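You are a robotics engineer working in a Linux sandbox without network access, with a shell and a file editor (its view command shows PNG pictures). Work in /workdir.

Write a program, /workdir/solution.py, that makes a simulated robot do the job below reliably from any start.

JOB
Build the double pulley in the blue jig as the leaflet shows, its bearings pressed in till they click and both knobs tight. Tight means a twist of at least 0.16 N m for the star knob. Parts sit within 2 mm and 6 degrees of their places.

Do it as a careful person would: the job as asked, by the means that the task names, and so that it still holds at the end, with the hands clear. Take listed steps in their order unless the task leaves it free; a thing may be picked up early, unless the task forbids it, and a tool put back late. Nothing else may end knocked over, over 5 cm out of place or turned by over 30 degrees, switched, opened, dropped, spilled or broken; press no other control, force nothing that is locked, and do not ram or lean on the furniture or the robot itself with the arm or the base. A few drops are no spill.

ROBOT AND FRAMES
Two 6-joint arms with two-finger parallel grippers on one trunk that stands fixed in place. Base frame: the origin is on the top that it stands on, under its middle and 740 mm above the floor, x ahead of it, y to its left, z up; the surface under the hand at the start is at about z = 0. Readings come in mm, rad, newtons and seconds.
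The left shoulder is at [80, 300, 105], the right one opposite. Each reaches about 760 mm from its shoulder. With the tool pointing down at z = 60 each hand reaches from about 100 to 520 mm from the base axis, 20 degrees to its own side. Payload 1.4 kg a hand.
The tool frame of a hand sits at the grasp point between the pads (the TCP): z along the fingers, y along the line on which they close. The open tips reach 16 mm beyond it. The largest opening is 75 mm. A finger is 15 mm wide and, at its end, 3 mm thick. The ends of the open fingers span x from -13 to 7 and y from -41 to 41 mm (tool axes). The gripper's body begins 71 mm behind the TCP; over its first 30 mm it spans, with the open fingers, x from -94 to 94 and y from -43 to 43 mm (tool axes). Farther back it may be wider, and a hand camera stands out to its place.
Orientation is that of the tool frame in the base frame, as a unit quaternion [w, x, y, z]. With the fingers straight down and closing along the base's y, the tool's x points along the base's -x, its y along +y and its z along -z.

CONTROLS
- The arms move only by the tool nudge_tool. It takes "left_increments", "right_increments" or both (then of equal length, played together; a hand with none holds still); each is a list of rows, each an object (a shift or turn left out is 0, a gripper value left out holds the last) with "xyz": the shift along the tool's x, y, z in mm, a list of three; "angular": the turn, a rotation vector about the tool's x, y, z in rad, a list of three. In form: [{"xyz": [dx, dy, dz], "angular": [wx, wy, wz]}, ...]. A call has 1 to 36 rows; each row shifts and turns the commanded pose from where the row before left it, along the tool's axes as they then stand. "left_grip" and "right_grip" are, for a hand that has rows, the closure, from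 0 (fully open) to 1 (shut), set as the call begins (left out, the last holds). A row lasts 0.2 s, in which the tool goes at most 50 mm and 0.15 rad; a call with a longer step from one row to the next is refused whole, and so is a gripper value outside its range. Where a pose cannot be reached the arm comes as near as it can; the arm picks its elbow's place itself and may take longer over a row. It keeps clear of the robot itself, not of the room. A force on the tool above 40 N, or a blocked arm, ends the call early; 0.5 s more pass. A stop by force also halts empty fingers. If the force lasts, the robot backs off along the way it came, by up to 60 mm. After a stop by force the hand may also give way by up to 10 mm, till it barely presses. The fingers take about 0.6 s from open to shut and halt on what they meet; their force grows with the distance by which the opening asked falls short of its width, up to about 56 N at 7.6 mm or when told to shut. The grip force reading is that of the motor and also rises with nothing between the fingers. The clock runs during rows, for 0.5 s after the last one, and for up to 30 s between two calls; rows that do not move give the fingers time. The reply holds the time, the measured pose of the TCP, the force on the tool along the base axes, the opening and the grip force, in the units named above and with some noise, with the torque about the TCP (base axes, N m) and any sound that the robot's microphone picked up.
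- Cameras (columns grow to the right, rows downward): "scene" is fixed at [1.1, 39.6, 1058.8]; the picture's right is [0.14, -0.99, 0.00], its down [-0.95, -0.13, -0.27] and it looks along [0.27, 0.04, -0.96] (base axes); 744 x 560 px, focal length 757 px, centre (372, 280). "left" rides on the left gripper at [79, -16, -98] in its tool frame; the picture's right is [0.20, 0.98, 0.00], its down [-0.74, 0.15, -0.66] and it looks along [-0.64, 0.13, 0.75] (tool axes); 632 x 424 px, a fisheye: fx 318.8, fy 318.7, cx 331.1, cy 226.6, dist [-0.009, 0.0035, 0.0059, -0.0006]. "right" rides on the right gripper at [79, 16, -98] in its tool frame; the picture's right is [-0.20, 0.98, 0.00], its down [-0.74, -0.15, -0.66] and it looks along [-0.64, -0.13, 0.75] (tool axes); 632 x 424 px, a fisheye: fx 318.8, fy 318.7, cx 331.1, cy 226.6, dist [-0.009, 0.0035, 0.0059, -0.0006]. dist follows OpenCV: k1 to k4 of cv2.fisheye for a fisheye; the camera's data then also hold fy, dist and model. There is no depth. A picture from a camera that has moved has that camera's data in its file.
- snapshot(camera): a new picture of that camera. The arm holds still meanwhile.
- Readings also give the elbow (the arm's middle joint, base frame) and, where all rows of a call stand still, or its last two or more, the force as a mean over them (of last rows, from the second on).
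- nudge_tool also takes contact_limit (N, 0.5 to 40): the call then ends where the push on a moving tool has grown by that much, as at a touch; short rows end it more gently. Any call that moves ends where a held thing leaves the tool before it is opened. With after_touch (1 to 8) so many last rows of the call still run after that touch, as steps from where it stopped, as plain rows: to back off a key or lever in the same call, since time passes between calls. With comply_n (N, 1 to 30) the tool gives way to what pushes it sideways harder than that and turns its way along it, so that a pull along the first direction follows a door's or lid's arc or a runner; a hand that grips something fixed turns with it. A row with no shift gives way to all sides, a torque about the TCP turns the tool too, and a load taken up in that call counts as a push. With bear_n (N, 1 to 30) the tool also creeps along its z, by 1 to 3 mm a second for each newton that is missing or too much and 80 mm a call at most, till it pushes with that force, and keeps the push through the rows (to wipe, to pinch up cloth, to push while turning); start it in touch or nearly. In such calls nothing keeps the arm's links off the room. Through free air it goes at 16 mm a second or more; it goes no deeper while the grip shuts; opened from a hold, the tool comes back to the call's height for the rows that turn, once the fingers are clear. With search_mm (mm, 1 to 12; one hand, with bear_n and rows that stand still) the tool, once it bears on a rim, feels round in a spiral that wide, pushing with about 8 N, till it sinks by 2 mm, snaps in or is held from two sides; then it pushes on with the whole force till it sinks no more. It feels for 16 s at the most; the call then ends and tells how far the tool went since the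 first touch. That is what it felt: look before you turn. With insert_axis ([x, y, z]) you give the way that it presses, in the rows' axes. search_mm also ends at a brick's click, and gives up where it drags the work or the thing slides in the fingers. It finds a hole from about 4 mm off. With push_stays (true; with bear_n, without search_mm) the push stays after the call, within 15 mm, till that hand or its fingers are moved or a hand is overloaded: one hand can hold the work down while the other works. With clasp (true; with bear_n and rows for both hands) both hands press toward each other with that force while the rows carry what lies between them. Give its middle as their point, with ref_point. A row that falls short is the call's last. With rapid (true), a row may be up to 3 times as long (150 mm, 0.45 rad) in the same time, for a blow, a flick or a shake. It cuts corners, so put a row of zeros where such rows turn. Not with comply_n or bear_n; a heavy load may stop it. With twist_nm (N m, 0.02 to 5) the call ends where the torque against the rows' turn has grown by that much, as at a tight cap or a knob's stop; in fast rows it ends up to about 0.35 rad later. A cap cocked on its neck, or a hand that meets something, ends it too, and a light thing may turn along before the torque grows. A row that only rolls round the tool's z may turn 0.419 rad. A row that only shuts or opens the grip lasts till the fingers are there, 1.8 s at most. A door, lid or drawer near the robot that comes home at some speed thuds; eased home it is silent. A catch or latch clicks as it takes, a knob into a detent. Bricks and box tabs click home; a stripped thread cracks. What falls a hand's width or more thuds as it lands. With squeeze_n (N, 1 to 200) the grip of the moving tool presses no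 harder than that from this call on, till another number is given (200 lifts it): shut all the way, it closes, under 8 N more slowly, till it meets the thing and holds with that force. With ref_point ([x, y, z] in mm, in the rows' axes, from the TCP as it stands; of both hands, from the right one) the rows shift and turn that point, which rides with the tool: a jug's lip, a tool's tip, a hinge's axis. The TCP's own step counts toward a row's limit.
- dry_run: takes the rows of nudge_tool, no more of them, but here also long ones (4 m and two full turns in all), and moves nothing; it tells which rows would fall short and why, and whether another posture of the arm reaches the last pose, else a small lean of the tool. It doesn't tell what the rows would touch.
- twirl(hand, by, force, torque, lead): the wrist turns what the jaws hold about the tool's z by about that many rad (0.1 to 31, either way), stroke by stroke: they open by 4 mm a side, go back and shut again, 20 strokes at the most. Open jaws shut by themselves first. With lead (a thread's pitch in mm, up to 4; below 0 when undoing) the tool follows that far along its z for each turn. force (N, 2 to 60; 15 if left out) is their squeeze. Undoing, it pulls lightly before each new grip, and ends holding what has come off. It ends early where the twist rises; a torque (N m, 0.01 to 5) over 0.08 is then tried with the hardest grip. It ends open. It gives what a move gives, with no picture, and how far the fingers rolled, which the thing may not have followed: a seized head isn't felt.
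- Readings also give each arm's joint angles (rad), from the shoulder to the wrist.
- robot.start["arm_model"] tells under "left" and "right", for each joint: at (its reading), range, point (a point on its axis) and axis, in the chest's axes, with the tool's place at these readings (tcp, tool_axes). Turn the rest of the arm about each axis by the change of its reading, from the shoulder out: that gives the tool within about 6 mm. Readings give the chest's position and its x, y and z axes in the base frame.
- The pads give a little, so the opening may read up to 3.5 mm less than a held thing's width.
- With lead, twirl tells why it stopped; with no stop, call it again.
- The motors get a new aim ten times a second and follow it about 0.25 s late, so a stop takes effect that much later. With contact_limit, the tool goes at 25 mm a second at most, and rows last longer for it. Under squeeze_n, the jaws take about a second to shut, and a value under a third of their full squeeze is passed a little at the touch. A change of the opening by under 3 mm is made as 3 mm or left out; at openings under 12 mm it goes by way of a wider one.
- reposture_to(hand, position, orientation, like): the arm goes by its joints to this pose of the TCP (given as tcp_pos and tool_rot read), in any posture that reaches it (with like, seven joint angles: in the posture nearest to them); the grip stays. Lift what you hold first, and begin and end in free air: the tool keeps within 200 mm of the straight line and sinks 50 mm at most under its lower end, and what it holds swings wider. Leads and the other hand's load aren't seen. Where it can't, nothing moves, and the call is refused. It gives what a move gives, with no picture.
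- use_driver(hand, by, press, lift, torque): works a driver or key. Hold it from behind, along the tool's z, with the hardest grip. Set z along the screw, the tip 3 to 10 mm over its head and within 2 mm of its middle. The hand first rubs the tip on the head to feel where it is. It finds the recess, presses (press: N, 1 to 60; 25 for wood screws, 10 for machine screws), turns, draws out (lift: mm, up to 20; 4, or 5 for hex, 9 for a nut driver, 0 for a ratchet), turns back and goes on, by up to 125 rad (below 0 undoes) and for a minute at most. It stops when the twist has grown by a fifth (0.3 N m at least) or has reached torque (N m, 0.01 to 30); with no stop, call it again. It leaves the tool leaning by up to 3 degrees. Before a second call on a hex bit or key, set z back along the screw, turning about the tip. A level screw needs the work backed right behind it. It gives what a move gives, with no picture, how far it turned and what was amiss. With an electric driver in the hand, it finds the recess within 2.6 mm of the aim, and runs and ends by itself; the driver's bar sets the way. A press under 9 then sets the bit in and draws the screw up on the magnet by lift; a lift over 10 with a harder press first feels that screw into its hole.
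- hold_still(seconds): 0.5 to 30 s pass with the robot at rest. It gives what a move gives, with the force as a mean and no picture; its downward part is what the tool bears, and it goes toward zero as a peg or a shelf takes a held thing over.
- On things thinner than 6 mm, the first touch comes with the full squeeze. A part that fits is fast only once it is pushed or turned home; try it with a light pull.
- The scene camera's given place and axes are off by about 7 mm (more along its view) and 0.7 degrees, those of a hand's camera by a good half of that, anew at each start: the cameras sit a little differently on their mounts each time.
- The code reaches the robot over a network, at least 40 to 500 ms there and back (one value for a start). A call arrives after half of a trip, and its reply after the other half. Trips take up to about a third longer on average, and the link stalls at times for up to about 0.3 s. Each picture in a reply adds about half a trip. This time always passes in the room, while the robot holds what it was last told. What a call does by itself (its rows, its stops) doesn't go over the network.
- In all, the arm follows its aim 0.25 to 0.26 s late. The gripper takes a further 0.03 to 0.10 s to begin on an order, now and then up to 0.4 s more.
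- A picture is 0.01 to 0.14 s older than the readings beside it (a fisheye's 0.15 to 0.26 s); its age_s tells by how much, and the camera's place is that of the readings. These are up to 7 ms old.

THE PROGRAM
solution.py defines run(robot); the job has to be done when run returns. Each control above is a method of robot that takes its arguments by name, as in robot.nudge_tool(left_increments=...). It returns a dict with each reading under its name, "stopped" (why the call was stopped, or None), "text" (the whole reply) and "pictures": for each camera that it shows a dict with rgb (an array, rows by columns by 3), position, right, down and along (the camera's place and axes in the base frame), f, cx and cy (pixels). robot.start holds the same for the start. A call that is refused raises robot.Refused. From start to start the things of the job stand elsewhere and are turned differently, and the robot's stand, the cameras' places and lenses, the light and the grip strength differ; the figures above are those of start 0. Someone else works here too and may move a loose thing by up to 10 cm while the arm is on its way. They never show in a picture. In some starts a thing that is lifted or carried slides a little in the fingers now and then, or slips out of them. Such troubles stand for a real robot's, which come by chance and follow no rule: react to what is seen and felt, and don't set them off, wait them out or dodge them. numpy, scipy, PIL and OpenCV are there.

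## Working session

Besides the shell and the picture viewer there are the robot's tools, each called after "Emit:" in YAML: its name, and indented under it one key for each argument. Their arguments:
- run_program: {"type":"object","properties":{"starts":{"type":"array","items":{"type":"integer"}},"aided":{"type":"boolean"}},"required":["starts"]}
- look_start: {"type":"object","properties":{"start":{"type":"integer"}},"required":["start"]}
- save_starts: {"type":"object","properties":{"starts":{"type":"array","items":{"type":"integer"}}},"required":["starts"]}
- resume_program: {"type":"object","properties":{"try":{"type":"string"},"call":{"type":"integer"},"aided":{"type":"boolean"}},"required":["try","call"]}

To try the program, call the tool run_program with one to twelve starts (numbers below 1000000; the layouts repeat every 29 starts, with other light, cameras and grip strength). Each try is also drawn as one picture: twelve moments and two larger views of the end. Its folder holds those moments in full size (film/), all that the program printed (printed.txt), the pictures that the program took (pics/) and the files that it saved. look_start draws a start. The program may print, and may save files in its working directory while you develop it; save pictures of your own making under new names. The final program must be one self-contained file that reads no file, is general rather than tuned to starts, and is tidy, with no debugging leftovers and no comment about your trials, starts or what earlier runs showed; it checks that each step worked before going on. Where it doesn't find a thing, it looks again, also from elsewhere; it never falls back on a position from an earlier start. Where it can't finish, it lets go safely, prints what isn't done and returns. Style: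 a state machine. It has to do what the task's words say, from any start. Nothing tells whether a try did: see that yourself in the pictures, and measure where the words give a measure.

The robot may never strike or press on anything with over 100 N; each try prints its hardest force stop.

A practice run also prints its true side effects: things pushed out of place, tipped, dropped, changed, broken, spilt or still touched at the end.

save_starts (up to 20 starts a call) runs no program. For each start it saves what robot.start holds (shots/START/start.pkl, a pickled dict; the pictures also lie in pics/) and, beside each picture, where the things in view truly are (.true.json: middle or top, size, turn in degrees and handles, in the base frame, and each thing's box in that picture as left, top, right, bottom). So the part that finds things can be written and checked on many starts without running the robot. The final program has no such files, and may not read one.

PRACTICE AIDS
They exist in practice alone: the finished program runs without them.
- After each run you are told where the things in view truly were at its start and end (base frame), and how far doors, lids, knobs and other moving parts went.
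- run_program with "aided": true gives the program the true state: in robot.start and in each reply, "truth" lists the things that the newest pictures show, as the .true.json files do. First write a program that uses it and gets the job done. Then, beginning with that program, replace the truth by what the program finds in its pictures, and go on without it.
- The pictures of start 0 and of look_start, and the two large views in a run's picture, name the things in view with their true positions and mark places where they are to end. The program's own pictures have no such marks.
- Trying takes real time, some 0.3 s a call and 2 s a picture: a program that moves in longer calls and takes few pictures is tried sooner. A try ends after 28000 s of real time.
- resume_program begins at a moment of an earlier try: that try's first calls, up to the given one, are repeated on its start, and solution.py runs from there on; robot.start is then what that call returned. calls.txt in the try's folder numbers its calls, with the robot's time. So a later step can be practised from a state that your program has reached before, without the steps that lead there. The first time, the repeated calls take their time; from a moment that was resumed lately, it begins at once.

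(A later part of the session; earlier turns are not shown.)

Emit:
run_program:
  starts: [132,143,124,174,175,177,178,180]
  aided: true

```text
start 132: the program ran to its end; ended at 1047 s after 702 calls; force stops 0; side effects: none; picture: runs/028_start132/film.png
truly, at the start (base frame, mm): side plate middle [331.0, 452.0, 18.0], turned -85.0 degrees; side plate middle [420.0, 460.0, 18.0], turned -85.0 degrees; axle bolt middle [129.0, 194.0, 26.0], turned 173.0 degrees; flanged bush middle [436.0, 28.0, 5.0], turned 157.0 degrees; pulley wheel middle [334.0, -99.0, 8.0], turned 56.0 degrees; spacer middle [157.0, 23.0, 4.0], turned -62.0 degrees; washer middle [392.0, -250.0, 17.0], turned -121.0 degrees; axle bolt middle [256.0, 406.0, 26.0], turned -19.0 degrees; flanged bush middle [240.0, 149.0, 5.0], turned -147.0 degrees; pulley wheel middle [128.0, 98.0, 8.0], turned -150.0 degrees; spacer middle [245.0, 74.0, 4.0], turned -78.0 degrees; washer middle [436.0, -277.0, 17.0], turned -121.0 degrees; ball bearing middle [210.0, -322.0, 5.0], turned 175.0 degrees; star knob middle [321.0, 282.0, 11.0], turned 15.0 degrees; ball bearing middle [155.0, -208.0, 5.0], turned 80.0 degrees; star knob middle [457.0, -134.0, 11.0], turned -134.0 degrees
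truly, at the end (base frame, mm): side plate middle [328.0, 124.0, 18.0], turned -90.0 degrees; side plate middle [328.0, 125.0, 48.0], turned -90.0 degrees; pulley wheel middle [328.0, 85.0, 30.0], turned -47.0 degrees; pulley wheel middle [328.0, 165.0, 30.0], turned -124.0 degrees; washer middle [328.0, 85.0, 51.0], turned -119.0 degrees; star knob middle [329.0, 164.0, 64.0], turned -60.0 degrees; star knob middle [327.0, 85.0, 64.0], turned 179.0 degrees; plate rest middle [375.0, 456.0, 8.0], turned -85.0 degrees; washer pegs middle [414.0, -264.0, 10.0], turned -121.0 degrees; enamel mug middle [568.0, -405.0, 40.0], turned 50.0 degrees; hex key middle [548.0, -235.0, 3.0], turned -115.0 degrees; notebook middle [608.0, 475.0, 7.0], turned -84.0 degrees; pulley leaflet middle [584.0, 132.0, 133.0], turned -95.0 degrees; pencil middle [538.0, 645.0, 4.0], turned -75.0 degrees; tape measure middle [638.0, -205.0, 33.0], turned -70.0 degrees
Setback: the side plate slipped out of the left hand
Setback: the side plate slipped out of the left hand
Done.

start 143: the program ran to its end; ended at 1006 s after 695 calls; force stops 0; side effects: none; picture: runs/028_start143/film.png
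truly, at the start (base frame, mm): side plate middle [293.0, 213.0, 18.0], turned -123.0 degrees; side plate middle [368.0, 163.0, 18.0], turned -123.0 degrees; axle bolt middle [141.0, -110.0, 26.0], turned -142.0 degrees; flanged bush middle [126.0, 2.0, 5.0], turned -127.0 degrees; pulley wheel middle [472.0, -448.0, 8.0], turned -78.0 degrees; spacer middle [392.0, -425.0, 4.0], turned -101.0 degrees; washer middle [192.0, -522.0, 17.0], turned -124.0 degrees; axle bolt middle [284.0, -3.0, 26.0], turned -1.0 degrees; flanged bush middle [423.0, -290.0, 5.0], turned -158.0 degrees; pulley wheel middle [208.0, -220.0, 8.0], turned -67.0 degrees; spacer middle [402.0, -369.0, 4.0], turned 60.0 degrees; washer middle [235.0, -551.0, 17.0], turned -124.0 degrees; ball bearing middle [250.0, -92.0, 5.0], turned 56.0 degrees; star knob middle [396.0, 9.0, 11.0], turned 131.0 degrees; ball bearing middle [189.0, -300.0, 5.0], turned 7.0 degrees; plate rest middle [330.0, 188.0, 8.0], turned -123.0 degrees
truly, at the end (base frame, mm): side plate middle [328.0, -175.0, 18.0], turned -90.0 degrees; side plate middle [328.0, -175.0, 48.0], turned -90.0 degrees; flanged bush middle [328.0, -135.0, 24.0], turned -129.0 degrees; pulley wheel middle [328.0, -215.0, 30.0], turned -81.0 degrees; spacer middle [328.0, -215.0, 42.0], turned -102.0 degrees; washer middle [328.0, -215.0, 51.0], turned -126.0 degrees; flanged bush middle [328.0, -215.0, 24.0], turned -171.0 degrees; pulley wheel middle [328.0, -135.0, 30.0], turned -69.0 degrees; spacer middle [328.0, -135.0, 42.0], turned 58.0 degrees; washer middle [328.0, -135.0, 51.0], turned -130.0 degrees; star knob middle [329.0, -135.0, 64.0], turned 1.0 degrees; star knob middle [329.0, -216.0, 64.0], turned -50.0 degrees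; plate rest middle [330.0, 188.0, 8.0], turned -123.0 degrees; washer pegs middle [213.0, -537.0, 10.0], turned -124.0 degrees; pencil middle [538.0, 345.0, 4.0], turned -75.0 degrees; hex key middle [548.0, -535.0, 3.0], turned -115.0 degrees
Setback: the robot's own body is in the right arm's way
Done.

start 124: the program ran to its end; ended at 1097 s after 776 calls; force stops 0; side effects: none; picture: runs/028_start124/film.png
truly, at the start (base frame, mm): side plate middle [236.0, 299.0, 18.0], turned -88.0 degrees; side plate middle [326.0, 302.0, 18.0], turned -88.0 degrees; axle bolt middle [189.0, 198.0, 26.0], turned 76.0 degrees; flanged bush middle [173.0, -38.0, 5.0], turned -79.0 degrees; pulley wheel middle [40.0, -106.0, 8.0], turned 94.0 degrees; spacer middle [254.0, -382.0, 4.0], turned -14.0 degrees; washer middle [247.0, -320.0, 17.0], turned -89.0 degrees; axle bolt middle [323.0, 137.0, 26.0], turned -42.0 degrees; flanged bush middle [381.0, 400.0, 5.0], turned -7.0 degrees; pulley wheel middle [190.0, -115.0, 8.0], turned -58.0 degrees; spacer middle [439.0, 44.0, 4.0], turned -16.0 degrees; washer middle [299.0, -320.0, 17.0], turned -89.0 degrees; ball bearing middle [387.0, -215.0, 5.0], turned -76.0 degrees; star knob middle [370.0, 66.0, 11.0], turned -82.0 degrees; ball bearing middle [168.0, -293.0, 5.0], turned -28.0 degrees; star knob middle [375.0, -334.0, 11.0], turned 47.0 degrees
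truly, at the end (base frame, mm): side plate middle [278.0, -25.0, 48.0], turned -90.0 degrees; side plate middle [278.0, -25.0, 18.0], turned -89.0 degrees; axle bolt middle [278.0, -65.0, 36.0], turned -96.0 degrees; pulley wheel middle [278.0, -65.0, 30.0], turned -30.0 degrees; washer middle [251.0, -64.0, 51.0], turned -142.0 degrees; pulley wheel middle [278.0, 15.0, 30.0], turned -22.0 degrees; washer middle [278.0, 15.0, 51.0], turned -62.0 degrees; star knob middle [277.0, 15.0, 64.0], turned 168.0 degrees; star knob middle [279.0, -64.0, 64.0], turned 55.0 degrees; washer pegs middle [273.0, -320.0, 10.0], turned -89.0 degrees; plate rest middle [281.0, 301.0, 8.0], turned -88.0 degrees; hex key middle [498.0, -385.0, 3.0], turned -115.0 degrees; notebook middle [558.0, 325.0, 7.0], turned -84.0 degrees; tape measure middle [588.0, -355.0, 33.0], turned -70.0 degrees; enamel mug middle [518.0, -555.0, 40.0], turned 50.0 degrees; duct tape middle [598.0, 495.0, 24.0], turned -90.0 degrees
Setback: the axle bolt on the left does not go on
Setback: the axle bolt slipped out of the left hand
Setback: the axle bolt slipped out of the left hand
Setback: the grip on the axle bolt is 0 mm wide
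Setback: the axle bolt slipped out of the left hand
Setback: the side plate slipped out of the left hand
Done.

start 174: the program ran to its end; ended at 988 s after 658 calls; force stops 0; side effects: none; picture: runs/028_start174/film.png
truly, at the start (base frame, mm): side plate middle [230.0, 337.0, 18.0], turned -96.0 degrees; side plate middle [320.0, 328.0, 18.0], turned -96.0 degrees; axle bolt middle [249.0, 55.0, 26.0], turned -92.0 degrees; flanged bush middle [433.0, 69.0, 5.0], turned 40.0 degrees; pulley wheel middle [149.0, -153.0, 8.0], turned 150.0 degrees; spacer middle [341.0, -191.0, 4.0], turned 0.0 degrees; washer middle [294.0, -293.0, 17.0], turned -104.0 degrees; axle bolt middle [204.0, 12.0, 26.0], turned 99.0 degrees; flanged bush middle [441.0, 179.0, 5.0], turned 34.0 degrees; pulley wheel middle [433.0, -302.0, 8.0], turned 25.0 degrees; spacer middle [200.0, -82.0, 4.0], turned 4.0 degrees; washer middle [344.0, -306.0, 17.0], turned -104.0 degrees; ball bearing middle [257.0, -6.0, 5.0], turned -35.0 degrees; star knob middle [209.0, 121.0, 11.0], turned -172.0 degrees; ball bearing middle [399.0, -145.0, 5.0], turned 36.0 degrees; star knob middle [407.0, -29.0, 11.0], turned -101.0 degrees
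truly, at the end (base frame, mm): side plate middle [327.0, 25.0, 18.0], turned -90.0 degrees; side plate middle [400.0, 34.0, 2.0], turned -90.0 degrees; axle bolt middle [327.0, 65.0, 36.0], turned -90.0 degrees; pulley wheel middle [328.0, 65.0, 30.0], turned -179.0 degrees; spacer middle [327.0, -15.0, 43.0], turned -33.0 degrees; washer middle [294.0, -293.0, 17.0], turned -104.0 degrees; axle bolt middle [327.0, -15.0, 36.0], turned -90.0 degrees; pulley wheel middle [327.0, -15.0, 30.0], turned -35.0 degrees; spacer middle [328.0, 65.0, 43.0], turned 43.0 degrees; washer middle [344.0, -306.0, 17.0], turned -104.0 degrees; ball bearing middle [328.0, 65.0, 34.0], turned 46.0 degrees; star knob middle [209.0, 121.0, 11.0], turned -172.0 degrees; ball bearing middle [327.0, -15.0, 34.0], turned 1.0 degrees; star knob middle [425.0, -35.0, 11.0], turned -138.0 degrees; plate rest middle [275.0, 332.0, 8.0], turned -96.0 degrees; washer pegs middle [319.0, -299.0, 10.0], turned -104.0 degrees
Setback: the side plate slipped out of the left hand
Setback: the flanged bush does not show under the hand
Setback: the fingers met something over the side plate
Setback: the grip on the side plate is 0 mm wide
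Setback: the fingers met something over the side plate
Setback: the fingers met something over the side plate
Setback: the fingers met something over the side plate
Setback: the fingers met something over the side plate
Setback: the fingers met something over the side plate
Setback: the fingers met something over the side plate
Setback: the fingers met something over the side plate
Not done: side plate, washer on the left, washer on the right, star knob on the left, star

start 175: the program ran to its end; ended at 856 s after 634 calls; force stops 0; side effects: none; picture: runs/028_start175/film.png
truly, at the start (base frame, mm): side plate middle [306.0, 296.0, 18.0], turned -68.0 degrees; side plate middle [390.0, 330.0, 18.0], turned -68.0 degrees; axle bolt middle [379.0, -38.0, 26.0], turned 61.0 degrees; flanged bush middle [196.0, 208.0, 5.0], turned -122.0 degrees; pulley wheel middle [205.0, -325.0, 8.0], turned 41.0 degrees; spacer middle [482.0, -235.0, 4.0], turned 130.0 degrees; washer middle [253.0, -235.0, 17.0], turned -93.0 degrees; axle bolt middle [260.0, 6.0, 26.0], turned -178.0 degrees; flanged bush middle [464.0, 48.0, 5.0], turned -72.0 degrees; pulley wheel middle [382.0, -296.0, 8.0], turned -71.0 degrees; spacer middle [74.0, -61.0, 4.0], turned 41.0 degrees; washer middle [305.0, -238.0, 17.0], turned -93.0 degrees; ball bearing middle [306.0, -148.0, 5.0], turned -16.0 degrees; star knob middle [433.0, -76.0, 11.0], turned -73.0 degrees; ball bearing middle [293.0, 160.0, 5.0], turned -111.0 degrees; star knob middle [194.0, -19.0, 11.0], turned -80.0 degrees
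truly, at the end (base frame, mm): side plate middle [328.0, 25.0, 18.0], turned -90.0 degrees; side plate middle [328.0, 25.0, 48.0], turned -90.0 degrees; axle bolt middle [328.0, -15.0, 36.0], turned 85.0 degrees; pulley wheel middle [328.0, -15.0, 30.0], turned -24.0 degrees; washer middle [328.0, 65.0, 51.0], turned -158.0 degrees; pulley wheel middle [328.0, 65.0, 30.0], turned -17.0 degrees; washer middle [328.0, -15.0, 51.0], turned -110.0 degrees; star knob middle [327.0, -15.0, 64.0], turned -160.0 degrees; star knob middle [327.0, 65.0, 64.0], turned 180.0 degrees; plate rest middle [348.0, 313.0, 8.0], turned -68.0 degrees; washer pegs middle [279.0, -236.0, 10.0], turned -93.0 degrees; hex key middle [548.0, -335.0, 3.0], turned -115.0 degrees; enamel mug middle [568.0, -505.0, 40.0], turned 50.0 degrees; pencil middle [538.0, 545.0, 4.0], turned -75.0 degrees; notebook middle [608.0, 375.0, 7.0], turned -84.0 degrees; tape measure middle [638.0, -305.0, 33.0], turned -70.0 degrees
Setback: the star knob does not show under the hand
Done.

start 177: the program ran to its end; ended at 1003 s after 626 calls; force stops 0; side effects: none; picture: runs/028_start177/film.png
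truly, at the start (base frame, mm): side plate middle [240.0, 281.0, 18.0], turned -78.0 degrees; side plate middle [328.0, 299.0, 18.0], turned -78.0 degrees; axle bolt middle [436.0, 256.0, 26.0], turned 149.0 degrees; flanged bush middle [281.0, 62.0, 5.0], turned -56.0 degrees; pulley wheel middle [232.0, -375.0, 8.0], turned 103.0 degrees; spacer middle [222.0, -26.0, 4.0], turned 94.0 degrees; washer middle [419.0, -466.0, 17.0], turned -72.0 degrees; axle bolt middle [464.0, -136.0, 26.0], turned 115.0 degrees; flanged bush middle [450.0, 189.0, 5.0], turned -170.0 degrees; pulley wheel middle [438.0, 65.0, 8.0], turned 175.0 degrees; spacer middle [123.0, -203.0, 4.0], turned 45.0 degrees; washer middle [469.0, -450.0, 17.0], turned -72.0 degrees; ball bearing middle [219.0, 32.0, 5.0], turned -65.0 degrees; star knob middle [104.0, 71.0, 11.0], turned 24.0 degrees; ball bearing middle [300.0, -374.0, 5.0], turned 4.0 degrees; star knob middle [274.0, -258.0, 11.0], turned 92.0 degrees
truly, at the end (base frame, mm): side plate middle [328.0, -75.0, 18.0], turned -90.0 degrees; side plate middle [328.0, -75.0, 48.0], turned -90.0 degrees; axle bolt middle [328.0, -35.0, 36.0], turned -96.0 degrees; pulley wheel middle [328.0, -115.0, 30.0], turned 46.0 degrees; washer middle [328.0, -35.0, 51.0], turned -76.0 degrees; axle bolt middle [328.0, -115.0, 36.0], turned 83.0 degrees; pulley wheel middle [328.0, -35.0, 30.0], turned 166.0 degrees; washer middle [328.0, -115.0, 51.0], turned -70.0 degrees; star knob middle [329.0, -114.0, 64.0], turned 38.0 degrees; star knob middle [328.0, -34.0, 64.0], turned 119.0 degrees; plate rest middle [284.0, 290.0, 8.0], turned -78.0 degrees; washer pegs middle [444.0, -457.0, 10.0], turned -72.0 degrees; hex key middle [548.0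, -435.0, 3.0], turned -115.0 degrees; pencil middle [538.0, 445.0, 4.0], turned -75.0 degrees; tape measure middle [638.0, -405.0, 33.0], turned -70.0 degrees; notebook middle [608.0, 275.0, 7.0], turned -84.0 degrees
Done.

start 178: the program ran to its end; ended at 869 s after 627 calls; force stops 0; side effects: none; picture: runs/028_start178/film.png
truly, at the start (base frame, mm): side plate middle [317.0, 315.0, 18.0], turned -94.0 degrees; side plate middle [407.0, 309.0, 18.0], turned -94.0 degrees; axle bolt middle [221.0, 312.0, 26.0], turned 4.0 degrees; flanged bush middle [208.0, 367.0, 5.0], turned -142.0 degrees; pulley wheel middle [241.0, -207.0, 8.0], turned -112.0 degrees; spacer middle [316.0, -192.0, 4.0], turned -79.0 degrees; washer middle [351.0, -307.0, 17.0], turned -109.0 degrees; axle bolt middle [260.0, -91.0, 26.0], turned -37.0 degrees; flanged bush middle [270.0, -25.0, 5.0], turned -167.0 degrees; pulley wheel middle [385.0, -196.0, 8.0], turned 169.0 degrees; spacer middle [445.0, -73.0, 4.0], turned -11.0 degrees; washer middle [400.0, -324.0, 17.0], turned -109.0 degrees; ball bearing middle [182.0, -48.0, 5.0], turned 21.0 degrees; star knob middle [411.0, 145.0, 11.0], turned 0.0 degrees; ball bearing middle [421.0, -453.0, 5.0], turned 89.0 degrees; star knob middle [406.0, 57.0, 11.0], turned 163.0 degrees
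truly, at the end (base frame, mm): side plate middle [328.0, 24.0, 18.0], turned -90.0 degrees; side plate middle [328.0, 25.0, 48.0], turned -90.0 degrees; pulley wheel middle [328.0, -15.0, 30.0], turned -161.0 degrees; washer middle [327.0, 65.0, 51.0], turned -115.0 degrees; pulley wheel middle [328.0, 65.0, 30.0], turned -25.0 degrees; washer middle [328.0, -15.0, 51.0], turned -109.0 degrees; star knob middle [328.0, 64.0, 64.0], turned -72.0 degrees; star knob middle [328.0, -14.0, 64.0], turned 95.0 degrees; plate rest middle [362.0, 312.0, 8.0], turned -94.0 degrees; washer pegs middle [375.0, -316.0, 10.0], turned -109.0 degrees; hex key middle [548.0, -335.0, 3.0], turned -115.0 degrees; pencil middle [538.0, 545.0, 4.0], turned -75.0 degrees; enamel mug middle [568.0, -505.0, 40.0], turned 50.0 degrees; notebook middle [608.0, 375.0, 7.0], turned -84.0 degrees; tape measure middle [638.0, -305.0, 33.0], turned -70.0 degrees; insulating tape middle [668.0, -425.0, 10.0], turned -90.0 degrees
Done.

start 180: the program ran to its end; ended at 868 s after 635 calls; force stops 0; side effects: none; picture: runs/028_start180/film.png
truly, at the start (base frame, mm): side plate middle [347.0, 312.0, 18.0], turned -88.0 degrees; side plate middle [437.0, 315.0, 18.0], turned -88.0 degrees; axle bolt middle [432.0, -40.0, 26.0], turned 48.0 degrees; flanged bush middle [413.0, 166.0, 5.0], turned -156.0 degrees; pulley wheel middle [421.0, 30.0, 8.0], turned 61.0 degrees; spacer middle [518.0, -253.0, 4.0], turned -165.0 degrees; washer middle [322.0, -274.0, 17.0], turned -83.0 degrees; axle bolt middle [233.0, 55.0, 26.0], turned -48.0 degrees; flanged bush middle [202.0, 169.0, 5.0], turned -55.0 degrees; pulley wheel middle [218.0, -380.0, 8.0], turned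 14.0 degrees; spacer middle [294.0, -165.0, 4.0], turned -18.0 degrees; washer middle [373.0, -267.0, 17.0], turned -83.0 degrees; ball bearing middle [397.0, -412.0, 5.0], turned 62.0 degrees; star knob middle [85.0, 102.0, 11.0], turned 144.0 degrees; ball bearing middle [310.0, -392.0, 5.0], turned 49.0 degrees; star knob middle [325.0, 174.0, 11.0], turned -154.0 degrees
truly, at the end (base frame, mm): side plate middle [328.0, 24.0, 18.0], turned -91.0 degrees; side plate middle [327.0, 25.0, 48.0], turned -90.0 degrees; pulley wheel middle [328.0, 65.0, 30.0], turned 117.0 degrees; washer middle [328.0, 65.0, 51.0], turned -134.0 degrees; pulley wheel middle [328.0, -15.0, 30.0], turned 9.0 degrees; washer middle [328.0, -15.0, 51.0], turned -82.0 degrees; star knob middle [329.0, -14.0, 64.0], turned 58.0 degrees; star knob middle [328.0, 66.0, 64.0], turned 67.0 degrees; washer pegs middle [347.0, -269.0, 10.0], turned -81.0 degrees; plate rest middle [392.0, 313.0, 8.0], turned -88.0 degrees; hex key middle [548.0, -335.0, 3.0], turned -115.0 degrees; pencil middle [538.0, 545.0, 4.0], turned -75.0 degrees; notebook middle [608.0, 375.0, 7.0], turned -84.0 degrees; enamel mug middle [568.0, -505.0, 40.0], turned 50.0 degrees; tape measure middle [638.0, -305.0, 33.0], turned -70.0 degrees; duct tape middle [648.0, 545.0, 24.0], turned -90.0 degrees
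Done.
```

```bash
cd /workdir && cat tmp/n.sh; ls runs/028_start124 | head -30; grep -n "DROP\|SETBACK\|DO " runs/028_start124/notes.txt | cut -c1-220
```

```text
#!/bin/bash
# n.sh run from to [pattern]
awk -v a=$2 -v b=$3 '{n=substr($1,2)+0; if(n>=a&&n<=b) print}' /workdir/runs/$1/notes.txt | grep -v -E '\] (>>|CHECKPOINT|fly)|nudge_tool stops so far|snapshot stops so far' | grep -E "${4:-.}" | sed -E 's/^\[([0-9]+) [0-9]+s [0-9]+\]/\1/; s/ +/ /g; s/\[ /[/g; s/(\.[0-9])[0-9]/\1/g' | cut -c1-${W:-150}
calls.txt
ck_115.pkl
ck_130.pkl
ck_148.pkl
ck_151.pkl
ck_175.pkl
ck_179.pkl
ck_206.pkl
ck_230.pkl
ck_250.pkl
ck_282.pkl
ck_313.pkl
ck_346.pkl
ck_381.pkl
ck_41.pkl
ck_416.pkl
ck_461.pkl
ck_509.pkl
ck_537.pkl
ck_566.pkl
ck_598.pkl
ck_626.pkl
ck_64.pkl
ck_653.pkl
ck_67.pkl
ck_714.pkl
ck_87.pkl
ck_90.pkl
film
film.png
28:[41 74s 98] DO axle bolt on the left left 0.0 False [311.27 126.82] 0.0 pitch 0.0
42:[57 97s 119] SETBACK the axle bolt on the left does not go on 
48:[61 104s 127] SETBACK the axle bolt slipped out of the left hand 
50:[61 104s 127] DROP axle bolt [139.04  60.2   51.64] <189,198 z0-51 y76 t0> <153,66 z0-51 y-34 t0>
57:[67 111s 138] DO axle bolt on the left left 0.0 False [178.65 190.54] 0.0 pitch 0.0
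69:[80 131s 155] SETBACK the axle bolt slipped out of the left hand 
71:[80 131s 155] DROP axle bolt [264.49  29.39 109.98] <360,99 z-8-22 y110 t95> <153,66 z0-51 y-34 t0>
93:[90 142s 170] DO axle bolt on the left left 23.4 True [360.66  90.66] 1.65 pitch 0.0
107:[115 179s 205] DO axle bolt on the left left 2.47 False [380. -40.] 1.65 pitch 0.6
116:[127 194s 217] SETBACK the grip on the axle bolt is 0 mm wide 
120:[130 197s 221] DO axle bolt on the left left 2.9 False [382.42 -38.46] 1.65 pitch 0.7
133:[146 224s 244] SETBACK the axle bolt slipped out of the left hand 
135:[146 224s 244] DROP axle bolt [105.36 112.53 107.41] <171,171 z0-26 y-102 t80> <153,66 z0-51 y-34 t0>
143:[151 230s 254] DO axle bolt on the left left 3.25 False [159.36 174.64] 1.65 pitch 0.6
161:[179 275s 296] DO axle bolt on the left left 0.0 False [141.46  59.38] 0.0 pitch 0.0
183:[206 305s 330] DO axle bolt on the right left 0.1 False [ 92.55 134.53] 0.0 pitch 0.0
205:[230 334s 363] DO side plate left 0.25 False [227.45 291.04] 0.0 pitch 0.1
217:[242 351s 381] SETBACK the side plate slipped out of the left hand 
219:[242 351s 381] DROP side plate [292.51  27.58 101.23] <313,90 z0-19 y-87 t7> <326,302 z16-19 y-88 t0>
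237:[250 363s 396] DO side plate left 0.15 False [317.44 293.06] 0.0 pitch 0.1
262:[282 403s 443] DO flanged bush on the right right 0.0 False [159.99 -46.13] 0.0 pitch 0.0
288:[313 441s 487] DO flanged bush on the left left 0.0 False [374.27 389.06] 0.0 pitch 0.0
312:[346 478s 540] DO pulley wheel on the left left 0.0 False [ 176.5  -122.44] 0.0 pitch 0.0
337:[381 515s 592] DO pulley wheel on the right left 1.0 False [  26.52 -108.95] 0.0 pitch 0.0
362:[416 555s 650] DO ball bearing on the left right 0.0 False [ 372.15 -224.29] 0.0 pitch 0.0
395:[461 607s 728] DO ball bearing on the right left 3.66 False [ 151.52 -302.86] 0.0 pitch 0.8
430:[509 676s 827] DO spacer on the left right 0.0 False [ 236.45 -391.84] 0.0 pitch 0.0
453:[537 709s 876] DO spacer on the right left 0.55 False [425.71  31.83] 0.0 pitch 0.3
477:[566 742s 929] DO side plate left 1.45 False [305.22  82.08] 0.0 pitch 0.1
501:[598 777s 1003] DO washer on the left right 0.0 False [ 281.76 -330.21] 0.0 pitch 0.0
525:[626 810s 1073] DO washer on the right right 0.0 False [ 228.87 -331.29] 0.0 pitch 0.0
548:[653 839s 1166] DO star knob on the left left 0.0 False [360.29  51.56] 0.0 pitch 0.0
604:[714 967s 1884] DO star knob on the right right 0.0 False [ 357.66 -344.84] 0.0 pitch 0.0
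```

```bash
cd /workdir && cat src/75_hands.py src/70_plan.py
```

```text
# ----------------------------------------------------------------------------
# Taking parts up, putting them on, and pressing.
# ----------------------------------------------------------------------------

class Hands(Planner):
    def come_down(self, arm, target):
        """From above to a pose a little over the work."""
        lifts = np.linspace(max(arm.hand[2, 3] - target[2, 3], 0), 0, 5)[1:]
        arm.glide(arm.model.joints(self.passable(arm, shifted(target, lifts[:, None] * UP))))

    def look_at(self, picture, thing, reaches, level_spread, least_share):
        """Sets a loose part's pose by a picture; False if it isn't there."""
        fit = thing.kind.settle(picture, thing.pose, reaches, level_spread)
        tag(fit=fit.local, kind=thing.kind.name, cam=picture.pose)
        note('look_at', thing.kind.name, fit.share, fit.pose[:3, 3] - thing.pose[:3, 3])
        if fit.share >= least_share:
            thing.pose = fit.pose
        return fit.share >= least_share

    def look_in_hand(self, arm, picture, spread):
        """Sets the held part's pose by a picture. It is expected within spread, but may have slid along the pads."""
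        kind, hand = arm.load.kind, arm.hand
        part = hand @ arm.load.pose
        axes = np.stack([np.cross(hand[:3, 1], part[:3, 2]), hand[:3, 1], part[:3, 2]], 1)
        pivot = pose(apply(part, kind.touch_level * UP), Rotation.from_matrix(axes).as_matrix())
        fit = kind.fit(picture, part, spread, (10, 5, 2, 2), pivot)
        slid = kind.fit(picture, part, np.maximum(spread, (5, 0, 5, 0, 0.25, 0.15)), (14, 8, 4, 2, 2), pivot)
        note('in hand', fit.share, fit.merit, fit.x[:3], np.degrees(fit.x[3:]), '|', slid.merit, slid.x[:3], np.degrees(slid.x[3:]), arm.opening, truths(kind.name, near=apply(hand, TIP_POINT)))
        if slid.merit > max(1.25 * fit.merit + 0.08, 0.45):
            note('SLID')
            fit = slid
        tag(fit=fit.local, kind=kind.name, hand=hand, cam=picture.pose, opening=arm.opening)
        if fit.share > 0.3:
            arm.load.pose = inverse(hand) @ fit.pose

    def see_jig(self, picture):
        """The jig's pose as a picture from close by has it; once on, the upper plate counts as a part of it."""
        jig, cover = self.room.jig, Outline()
        for plate in [thing.pose for thing in self.room.built if thing.kind is PLATE][1:]:
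            cover.include(PLATE.outline(apply(inverse(plate), picture.pose[:3, 3])), inverse(jig) @ plate)
        fit = fit_jig(picture, jig, 2.0, 0.006, (8, 4), False, cover)
        tag(jig=fit.local)
        note('jig', fit.sides, fit.good.sum(), fit.x[:3], np.degrees(fit.x[3:]))
        return fit.pose

    def take(self, arm, thing, grip):
        """Grips a part that the open hand hovers over and has just looked at."""
        kind, target = thing.kind, thing.pose @ grip
        arm.move(shifted(target, 16 * UP), 1.5)
        feel = kind.tip_level + 4.5 if kind not in KINDS and kind.tip_level <= 1 else 0.0
        if not arm.sink(shifted(target, -feel * UP), 3.2 if feel else 5.5):
            arm.move(target, 1.6, 1.0, tries=2)
        elif arm.miss(target)[2] < 4 + feel:
            arm.ease()
        else:
            raise Setback('the fingers met something over the ' + kind.name)
        note('grasp off', arm.miss(target), truths(kind.name, near=thing.pose[:3, 3]))
        arm.set_jaws(0)
        note('gripped', arm.opening)
        if not -3.5 < arm.opening - kind.width < 2.0:
            trouble = 'the grip on the %s is %.0f mm wide' % (kind.name, arm.opening)
            arm.set_jaws(kind.gape)
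            thing.belief = min(thing.belief, 0.8)
            raise Setback(trouble)
        self.room.lift(thing)
        arm.load, thing.pose = thing, pose((inverse(arm.hand) @ thing.pose)[:3, 3] * [1, 0, 1], (inverse(arm.hand) @ thing.pose)[:3, :3])
        if kind.tilt:
            thing.pose[:3, :3] = grip[:3, :3].T
        else:
            thing.kind = kind.part
            self.look_in_hand(arm, arm.look(), (2.5, 0.5, 1.0, 0.01, 0.01, 0.1) if kind in KINDS else (2.5, 0.5, 2.5, 0.05, 0.1, 0.1))

    def let_go(self, arm):
        """Opens the fingers a little and draws the hand back up."""
        arm.load = None
        arm.ease()
        arm.set_jaws(min(arm.opening + 12, FULL_OPENING))
        self.rise(arm)

    def bring_over(self, arm, seat, turn):
        """Carries the held part to just over its seat and looks; returns the jig's pose as seen from there."""
        over = self.room.jig @ seat.pose(seat.catches[0] + 8) @ turned(turn) @ inverse(arm.load.pose)
        self.go_over(arm, self.above(arm, shifted(over, 5 * UP), max(seat.kind.tip_level, 0)))
        self.come_down(arm, over)
        picture = arm.look()
        self.look_in_hand(arm, picture, (0.5, 0.3, 1.5, 0.005, 0.02, 0.02))
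        return self.see_jig(picture)

    def bring_down(self, arm, hand):
        """Carries the held part to a pose of the hand in which it meets the table."""
        lowest = apply(hand, self.points(arm))[:, 2].min()
        self.go_over(arm, self.above(arm, hand, max(apply(hand, TIP_POINT)[2] - lowest, 0)))
        self.come_down(arm, shifted(hand, 12 * UP))
        arm.sink(shifted(hand, -6 * UP))

    def set_down(self, arm, seat):
        """Lays the held part on the table, where it can be taken in a better grip."""
        spot = self.free_spot(arm, seat)
        self.bring_down(arm, spot @ inverse(arm.load.pose))
        self.room.lay(arm.load, spot)
        self.let_go(arm)

    def see_on_axle(self, arm, seat):
        """The part's pose from its seat, if the hand's camera shows it on its axle; else None."""
        picture, kind = arm.look(), seat.kind
        part = self.see_jig(picture) @ seat.pose(seat.level)
        turns = np.arange(3) * kind.period / 3 if kind is KNOB else [0.0]
        fit = max((kind.fit(picture, shifted(part, lift * UP) @ turned(turn), (0.6, 0.6, 5, 0, 0, 0.5 if kind is KNOB else 0.05), (6, 3, 2))
                   for turn in turns for lift in (0, 7)), key=lambda fit: fit.merit)
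        tag(fit=fit.local, kind=kind.name, cam=picture.pose)
        note('SEATED?', seat.name, fit.share, fit.pose[:3, 3] - part[:3, 3], truths(kind.name, near=part[:3, 3]))
        return inverse(part) @ fit.pose if fit.share > 0.3 else None

    def face_seat(self, seat, opening, avoid):
        """Brings a hand over a seat, upright; its turn is unlike those to avoid, and is added to them.

        Returns the arm, and the hand's pose in the jig's frame with the fingertips on the seated part."""
        hands = self.room.jig @ seat.pose(seat.level + seat.kind.press_level + TIP) @ pose(rot=tool_rot(YAWS))
        heights = self.room.heights(open_axles=seat.axles)
        costs = np.array([self.strain(arm, hands, 35, heights, opening) + 0.05 * turn_between(hands, arm.hand)
                          + 0.3 * (arm.side in self.parked) + norm(hands[0, :2, 3] - shoulder(arm.side)[:2]) / 200
                          for arm in self.arms]) + sum(np.cos(YAWS - yaw) ** 2 for yaw in avoid)
        index, choice = np.unravel_index(costs.argmin(), costs.shape)
        avoid.append(YAWS[choice])
        self.go_over(self.arms[index], self.above(self.arms[index], hands[choice]), opening)
        return self.arms[index], inverse(self.room.jig) @ hands[choice]

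    def press(self, seat, force, avoid):
        """Presses a part down with the fingertips at both sides of its bolt, up to a force or a click.

        Returns the arm that did it, and how far above its seat the part was felt."""
        arm, local = self.face_seat(seat, seat.kind.press_opening, avoid)
        clear = (BOLT_TOP + 5 - seat.level - seat.kind.press_level) * UP
        self.come_down(arm, shifted(self.room.jig @ local, clear + 2 * UP))
        hand = self.see_jig(arm.look()) @ local
        arm.move(shifted(hand, clear), 1.0)
        if not arm.sink(shifted(hand, 9 * UP), 6.0):
            arm.move(shifted(hand, 8 * UP), 0.9, tries=3)
        unloaded, clicks = arm.force[2], arm.clicks
        for _ in range(18):
            arm.push(shifted(hand, (arm.aimed[2, 3] - hand[2, 3] - 3.5) * UP))
            note('press', arm.miss(hand), arm.lag(), arm.force - [0, 0, unloaded])
            if arm.stopped or arm.clicks > clicks or (arm.force[2] - unloaded > force and arm.lag() > 2.4):
                break
        felt = arm.miss(hand)[2] + 0.1 * arm.lag()
        arm.ease(3.0)
        self.rise(arm)
        return arm, felt


class Fitter:
    """A hand that slides the part it holds down into its seat."""

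    TRIALS = ((0, 0), (1.7, 0), (-1.7, 0), (0, 1.7), (0, -1.7), (2, 2), (-2, -2), (2, -2), (-2, 2), (3.4, 0), (-3.4, 0),
              (0, 3.4), (0, -3.4))

    def __init__(self, hands, arm, seat):
        """Brings the part over its seat, with the turn that suits the hand best."""
        self.hands, self.arm, self.seat = hands, arm, seat
        grips = turned(seat.turns) @ inverse(arm.load.pose)
        costs = hands.seat_strain(arm, seat, grips) + 0.05 * turn_between(hands.room.jig @ seat.pose(0) @ grips, arm.hand)
        if not np.isfinite(costs.min()):
            raise Setback('the %s hand does not reach the seat in this grip' % arm.side)
        turn = seat.turns[costs.argmin()]
        self.axle = hands.bring_over(arm, seat, turn) @ seat.pose(0) @ turned(turn)
        self.offset = np.zeros(3)

    def hand_at(self, level):
        return shifted(self.axle @ pose(level * UP) @ inverse(self.arm.load.pose), self.offset)

    def level(self):
        return self.arm.miss(self.hand_at(0))[2]

    def get_past(self, catch):
        """Lowers the part past a level at which it can catch, trying round about; False if it won't go."""
        arm, middle = self.arm, self.offset
        if self.level() > catch + 12 and arm.sink(self.hand_at(catch + 5), 6.0):
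            return False
        for trial in self.TRIALS:
            self.offset = middle + arm.hand[:3, :2] @ trial * [1, 1, 0]
            arm.push(self.hand_at(catch + 3.5))
            arm.move(self.hand_at(catch + 3.5), 0.8, 1.5, tries=5)
            aligned = arm.miss(self.hand_at(catch + 3.5))  # dev
            align_note(arm, self.seat, self.axle @ inverse(self.seat.pose(0)), catch + 3.5, aligned + self.offset)
            arm.sink(self.hand_at(catch - 8.5))
            note('peck', trial, aligned, self.level() - catch, arm.lag(), truths(self.seat.kind.name, near=apply(arm.hand, TIP_POINT)))
            if self.level() < catch - 4.2:
                return True
            arm.push(self.hand_at(catch + 4.5))
            self.hands.look_in_hand(arm, arm.look(), (0.5, 0.3, 1.0, 0.005, 0.05, 0.02))
        self.offset = middle
        return False

    def lower(self):
        """Lowers the part along its bolt as far as it will go."""
        seat = self.seat
        if all(self.get_past(catch) for catch in seat.catches[1:]):
            stop = WHEEL_TOP - BEARING.tip_level if seat.kind is BEARING else seat.level
            if self.level() < stop + 8 or not self.arm.sink(self.hand_at(stop + 4), 6.0):
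                self.arm.sink(self.hand_at(stop - 1))
            note('down', self.level() - stop, self.arm.lag(), self.arm.force)


# ----------------------------------------------------------------------------
# The leaflet's steps, and which hand takes what in which grip.
# ----------------------------------------------------------------------------

BOLT_TOP, WHEEL_TOP = 61.0, 38.4
YAWS = np.radians(np.arange(0, 360, 6))
PITCHES = np.array([-0.7, -0.6, -0.45, -0.3, -0.15, 0.0, 0.1, 0.2, 0.3, 0.4, 0.5, 0.6, 0.7, 0.8])
TIPPINGS = np.arange(-1.3, 1.31, 0.04)
STROKE = np.radians(216)


def turned(yaws):
    return pose(rot=spin(2, yaws))


class Seat:
    """A part's place in the jig: its axles, its underside's level, and the levels at which it can catch on the way."""

    def __init__(self, kind, axles, level, catches):
        self.kind, self.axles, self.level, self.catches = kind, axles, level, catches
        self.turns = YAWS[::{BOLT: 10, PLATE: 60}.get(kind, 1)]
        self.name = kind.name + {(0,): ' on the left', (1,): ' on the right'}.get(axles, '')

    def pose(self, level):
        """In the jig's frame; the plates lie across both axles, their round ends to the right."""
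        return flat_pose(*AXLES[list(self.axles), :2].mean(0), -np.pi / 2 * (self.kind is PLATE), level)


def leaflet_steps():
    steps = ((BOLT, 10.0, 16.4), (PLATE, 16.4, BOLT_TOP), (BUSH, 19.4, BOLT_TOP), (WHEEL, 22.4, BOLT_TOP, 28.4),
             (BEARING, 28.5, BOLT_TOP), (SPACER, 38.5, BOLT_TOP), (PLATE, 46.5, BOLT_TOP), (WASHER, 49.5, BOLT_TOP),
             (KNOB, 52.5, BOLT_TOP))
    return [[Seat(kind, axles, level, catches) for axles in ([(0, 1)] if kind is PLATE else [(0,), (1,)])]
            for kind, level, *catches in steps]


class Move:
    """A hand's grip on a loose part, for a seat; with relay, the part first goes to a better place on the table."""

    def __init__(self, cost, arm, thing, grip, seat, relay):
        self.cost, self.arm, self.thing, self.grip, self.seat, self.relay = cost, arm, thing, grip, seat, relay


class Planner(Workplace):
    WORTH_TIPPING = 5.0

    def __init__(self, robot):
        super().__init__(robot)
        self.failed_grips = []

    def strain(self, arm, hands, lift, heights, opening):
        """The cost of coming straight down by lift to these poses of a hand."""
        shape, hands = hands.shape[:-2], hands.reshape(-1, 4, 4)
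        room = np.minimum(arm.room(hands), arm.room(shifted(hands, lift * UP)))
        cost = np.where(room > 0.04, 0.6 * ramp(-room, -0.2, -0.04), np.inf)
        able = np.isfinite(cost)
        ends = np.array([hands[able], shifted(hands[able], lift * UP)])
        cost[able] += (self.crowding(arm, ends, heights, opening) + self.hindrance(arm, ends, heights)).max(0)
        return cost.reshape(shape)

    @staticmethod
    def grips(kind):
        """All grips on a kind of part by pitch and yaw, and what each costs of itself."""
        pitch, yaw = np.meshgrid(PITCHES, YAWS, indexing='ij')
        fits = np.round(np.degrees(yaw)) % kind.grip_turn == 0
        cost = 5 * pitch ** 2 + 0.3 * (pitch < 0) + np.where(fits, 0, np.inf)
        return kind.grip(yaw, pitch), cost

    def pick_costs(self, arm, thing, grips):
        """The cost of taking a part up in these grips; those like one that has failed there cost more."""
        hands, kind = thing.pose @ grips, thing.kind
        cost = self.strain(arm, hands, 30 + max(kind.tip_level, 0), self.room.heights(thing), kind.gape)
        for side, failed in self.failed_grips:
            if side == arm.side:
                cost += 1.5 * ramp(-turn_between(hands, failed), -0.8, 0) * (norm(hands[..., :3, 3] - failed[:3, 3]) < 25)
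        return cost

    def seat_strain(self, arm, seat, grips):
        """The cost of putting a part on in these grips, turned as its seat is."""
        lift = seat.catches[0] - seat.level + (36 if seat.kind is BOLT else 10)
        return self.strain(arm, self.room.jig @ seat.pose(seat.level) @ grips, lift,
                           self.room.heights(open_axles=seat.axles), seat.kind.width + 10)

    def seat_costs(self, arm, seat, grips):
        """For grips by pitch and yaw, the cost of putting the part on with its best turn."""
        cost = self.seat_strain(arm, seat, grips)
        cost[PITCHES < (-0.35 if seat.kind is PLATE else 0)] = np.inf
        if seat.kind is KNOB:
            upright = (PITCHES == 0) & (np.isfinite(cost).sum(1) * YAWS[1] >= STROKE / 1.5)
            cost = np.where(upright[:, None], cost + 3 * ramp(-np.isfinite(cost).sum(1, keepdims=True) * YAWS[1], -STROKE, 0), np.inf)
        return np.min([np.roll(cost, shift, 1) for shift in range(0, len(YAWS), len(YAWS) // len(seat.turns))], 0)

    @staticmethod
    def tipping(kind, held):
        """For a tipped part at these poses in the hand, by the hand's pitch: how low the hand can go, and the cost of letting go."""
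        hands, points = pose(rot=tool_rot(0.0, TIPPINGS)), hand_points(kind.width + 12)
        parts = hands @ held[..., None, :, :]
        touch = -apply(parts, kind.underside())[..., 2].min(-1)
        height = np.maximum(touch, (np.where(points[:, 2] < -60, 10, 1) - apply(hands, points)[..., 2]).max(-1))
        tilt = np.arccos(np.clip((parts @ kind.lie)[..., 2, 2], -1, 1))
        return height, 20 * np.maximum(tilt - kind.rights_within, 0) + tilt + (height - touch) / (2 + 20 * kind.rights_within)

    def onward_costs(self, arm, kind, seat):
        """For all grips on a part, the cost of what follows: putting it on, or tipping it upright."""
        if kind.tilt:
            cost = self.tipping(kind, inverse(self.grips(kind)[0]))[1].min(-1)
            return np.where(cost < self.WORTH_TIPPING, cost, np.inf)
        return self.seat_costs(arm, seat, self.grips(kind)[0])

    def best_move(self, seats):
        """The cheapest way to fill one of the seats, bearing in mind the other; None if no part is within reach."""
        things, best = self.room.surest(seats[0].kind), {}
        onward = {(arm, kind, seat): self.onward_costs(arm, kind, seat)
                  for arm in self.arms for kind in {thing.kind for thing in things} for seat in seats}
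        for thing in things:
            grips, own = self.grips(thing.kind)
            detour = (12 if thing.kind.tilt else 2.5) + 4 * thing.relays
            for arm in self.arms:
                picking = own + self.pick_costs(arm, thing, grips)
                for seat in seats:
                    for relay, cost in ((False, picking + onward[arm, thing.kind, seat]), (True, picking + detour)):
                        if cost.min() < best.get((thing, seat), Move(np.inf, *[None] * 5)).cost:
                            best[thing, seat] = Move(cost.min(), arm, thing, grips.reshape(-1, 4, 4)[cost.argmin()], seat, relay)

        def in_all(move):
            rest = [other.cost for other in best.values() if other.thing is not move.thing and other.seat is not move.seat]
            return 1.01 * move.cost + min(rest, default=0.0) - (move.thing.kind not in KINDS)

        return min(best.values(), key=in_all, default=None)

    def spots(self, kind, heights, near):
        """Poses on the bare table, by place and turn, and what each place costs."""
        clear = self.room.bare_cells() & ~heights.any(0)
        space = cv2.distanceTransform(clear.astype(np.uint8), cv2.DIST_L2, 5)[::5, ::5].ravel() * Room.CELL - kind.radius
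        cells = self.room.cells[::5, ::5].reshape(-1, 2)
        cost = np.where(space > 0, norm(cells - near[:2]) / 400 + 1.5 * ramp(-space, -45, 0), np.inf)
        chosen = np.argsort(cost)[:160]
        return pose(np.column_stack([cells[chosen], 0 * chosen]))[:, None] @ turned(YAWS[::4]), cost[chosen, None]

    def free_spot(self, arm, seat):
        """The pose on the table for the held part from which it will best get on."""
        kind, heights, onward = arm.load.kind, self.room.heights(), np.inf
        spots, cost = self.spots(kind, heights, (self.room.jig @ seat.pose(0))[:3, 3])
        grips, own = self.grips(kind)
        for other in self.arms:
            costs = own + self.onward_costs(other, kind, seat)
            for column in (0, len(YAWS) // 2):
                row = costs[:, column].argmin()
                onward = np.minimum(onward, costs[row, column] + self.strain(other, spots @ grips[row, column], 25, heights, kind.gape))
        if kind.grip_turn < 180:
            onward = np.sort(onward, 1)[:, 4:5]
        cost = cost + np.minimum(onward, 12) + self.strain(arm, spots @ inverse(arm.load.pose), 25, heights, kind.gape)
        if not np.isfinite(cost.min()):
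            raise Setback('no free place for the ' + kind.name)
        note('spot', cost.min(), spots.reshape(-1, 4, 4)[cost.argmin(), :2, 3])
        return spots.reshape(-1, 4, 4)[cost.argmin()]

    def tipping_pose(self, arm):
        """The pose of the hand at which the tipped part that it holds is best let go."""
        kind, heights = arm.load.kind, self.room.heights()
        height, own = self.tipping(kind, arm.load.pose)
        chosen = np.argsort(own)[:2]
        spots, cost = self.spots(kind, heights, (self.room.jig[:3, 3] + shoulder(arm.side)) / 2)
        hands = spots[:, :, None] @ pose(height[chosen, None] * UP, tool_rot(0.0, TIPPINGS[chosen]))
        cost = cost[..., None] + own[chosen] + self.strain(arm, hands, 30, heights, kind.gape)
        if not np.isfinite(cost.min()):
            raise Setback('no free place for the ' + kind.name)
        note('tip', cost.min(), TIPPINGS[chosen], own[chosen], hands.reshape(-1, 4, 4)[cost.argmin(), :3, 3])
        return hands.reshape(-1, 4, 4)[cost.argmin()]
```

```bash
cd /workdir && W=210 tmp/n.sh 028_start124 598 660
```

```text
598 jig [0 14 4 5] 23 [-0.1 -0.8 0.5] [-0.0 0.0 -0. ]
598 SEATED? side plate 0.9 [0.1 0.3 -0.5] <278,-25 z46-49 y-90 t0>
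598 DO washer on the left right 0.0 False [281.7 -330.2] 0.0 pitch 0.0
601 look_at washer 1.0 [-0.3 0.5 0.0]
603 look_at washer 0.7 [-0.7 -0.2 0.1]
609 grasp off [0.6 -0.1 0.2] <299,-320 z16-19 y-89 t0>
610 gripped 25.5
611 in hand 0.7 0.6 [0.6 -0.0 -0.6] [-0.0 0.2] | 0.6 [0.6 -0.0 -0.5] [-0.0 0.7] 25.5 <299,-320 z16-19 y-89 t0>
615 in hand 0.7 0.6 [0.0 -0.0 -0.0] [-0. 0.1] | 0.6 [0.0 -0.0 -0.0] [-0. 0.1] 25.5 <277,14 z70-73 y-90 t1>
615 jig [24 24 9 3] 122 [0.4 -0.0 -0.3] [0.1 -0.0 0.1]
616 ALIGN washer -0.6 -0.8 0.1 0.0
620 peck (0, 0) [-0.6 -0.1 -0.3] -6.6 1.8 <278,15 z54-57 y-90 t1>
622 down 2.4 3.4 [3.1 4.6 5.2]
626 jig [24 24 13 3] 121 [-0.4 0.2 0.0] [0.1 -0.0 -0.0]
626 SEATED? washer on the left 0.6 [0.1 -0.0 -0.1 ] <278,15 z49-52 y-90 t0>
626 DO washer on the right right 0.0 False [228.8 -331.2] 0.0 pitch 0.0
628 look_at washer 0.9 [0.7 0.9 0.0]
630 look_at washer 0.8 [-0.3 0.6 0.1 ]
635 grasp off [0.7 -0.0 0.1] <247,-320 z16-19 y-89 t0>
636 gripped 26.3
637 in hand 0.8 0.7 [0.1 -0.1 -0.4] [0.0 0.1] | 0.7 [0.3 -0.1 -0.6] [0.0 0.2] 26.3 <247,-321 z16-19 y-89 t0>
641 in hand 0.8 0.6 [-0.0 -0.0 -0.0] [0.0 -0.2] | 0.6 [-0.2 -0.0 0.0] [0.0 -0.7] 26.3 <276,-65 z72-74 y-90 t1>
641 jig [0 24 24 3] 105 [0.2 -0.2 -0.5] [0.2 -0.1 0.0]
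643 ALIGN washer 0.7 -0.2 0.0 0.0
647 peck (0, 0) [-0.3 -0.6 -0.3 ] -8.7 -0.2 <278,-65 z52-55 y-90 t0>
649 down 1.9 2.9 [0.9 0.9 10.1]
653 jig [9 24 24 4] 105 [-1.5 1.1 0.8] [-0.2 -0.2 0.0]
653 SEATED? washer on the right 0.6 [0.3 0.1 -1.0] <278,-64 z49-52 y-90 t0>
653 DO star knob on the left left 0.0 False [360.2 51.5] 0.0 pitch 0.0
656 look_at star knob 0.8 [0.3 -0.1 -0.1]
658 look_at star knob 0.6 [1. 0.8 -1.2 ]
```

```bash
cd /workdir && cat tmp/show.py; sed -n 1,200p dev/sol.py
```

```text
exec(open('/workdir/dev/sol.py').read())
def show(items,box=45,s=2):
    ims=[]
    for run,ns in items:
        L={e['n']:e for e in load(run)}
        for n in ns:
            e=L[n];p=Picture(getpic(e));t=e['tags'];o=cv2.resize(p.raw,None,fx=s,fy=s,interpolation=cv2.INTER_CUBIC);c=np.array([300,250])
            if 'fit' in t:
                k=NAMES[t['kind']];ol=k.outline(inverse(t['fit'])[:3,3]);px=p.project_local(apply(t['fit'],ol.points));c=px.mean(0)
                for u in px: cv2.circle(o,tuple(int(a) for a in ((u+.5)*s-.5)*16),14,(255,255,0),-1,cv2.LINE_AA,4)
            h=box*s;c=np.clip((c*s).astype(int),0,[o.shape[1],o.shape[0]]);o=cv2.copyMakeBorder(o,h,h,h,h,0)[c[1]:c[1]+2*h,c[0]:c[0]+2*h].copy()
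            cv2.putText(o,str(n),(3,14),0,.5,(255,255,255));ims.append(o)
    return ims
if False:
    tile(show([('008_start7',[57,60,65]),('010_start7',[149,152,198,429,480]),('011_start7',[547,550,573,622,628,646,658])],60,2),5)
def whole(run,n,s=1):
    e={e['n']:e for e in load(run)}[n];p=Picture(getpic(e));t=e['tags'];o=cv2.resize(p.raw,None,fx=s,fy=s,interpolation=cv2.INTER_CUBIC)
    def dots(px,c):
        for u in px: cv2.circle(o,tuple(int(a) for a in ((u+.5)*s-.5)*16),14,c,-1,cv2.LINE_AA,4)
    if 'jig' in t: dots(p.project_local(apply(t['jig'],jig_outline(inverse(t['jig'])[:3,3],True,False).points)),(255,0,255))
    if 'fit' in t: dots(p.project_local(apply(t['fit'],NAMES[t['kind']].outline(inverse(t['fit'])[:3,3]).points)),(255,255,0))
    cv2.putText(o,f'{run} {n}',(3,14),0,.5,(255,255,255));return o
exec(open('/workdir/dev/off.py').read());exec(open('/workdir/dev/rec.py').read())
def note(*a): print(*a)
def placed(run,ns,ck=None):
    """pictures of a run, placed by the arm models of a checkpoint"""
    import os
    cks=sorted(int(f[3:-4]) for f in os.listdir(f'/workdir/runs/{run}') if f.startswith('ck_'))
    job=restore(f'/workdir/runs/{run}/ck_{ck or max([c for c in cks if c<=min(ns)] or cks[:1])}.pkl');out=[]
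    for e in load(run):
        for a in job.hands.arms:
            if a.side+'_tcp_pos' in e['reply']: a.read(e['reply'])
        if e['n'] in ns and e['name']=='snapshot' and 'scene' not in e['reply']['pictures']:
            a=[a for a in job.hands.arms if a.side in e['reply']['pictures']][0]
            p=Picture(getpic(e));p.joints,p.play,p.opening,p.n,p.arm,p.hand=a.joints,a.play,a.opening,e['n'],a,a.hand;out.append(a.place_picture(p))
    return job,out
```

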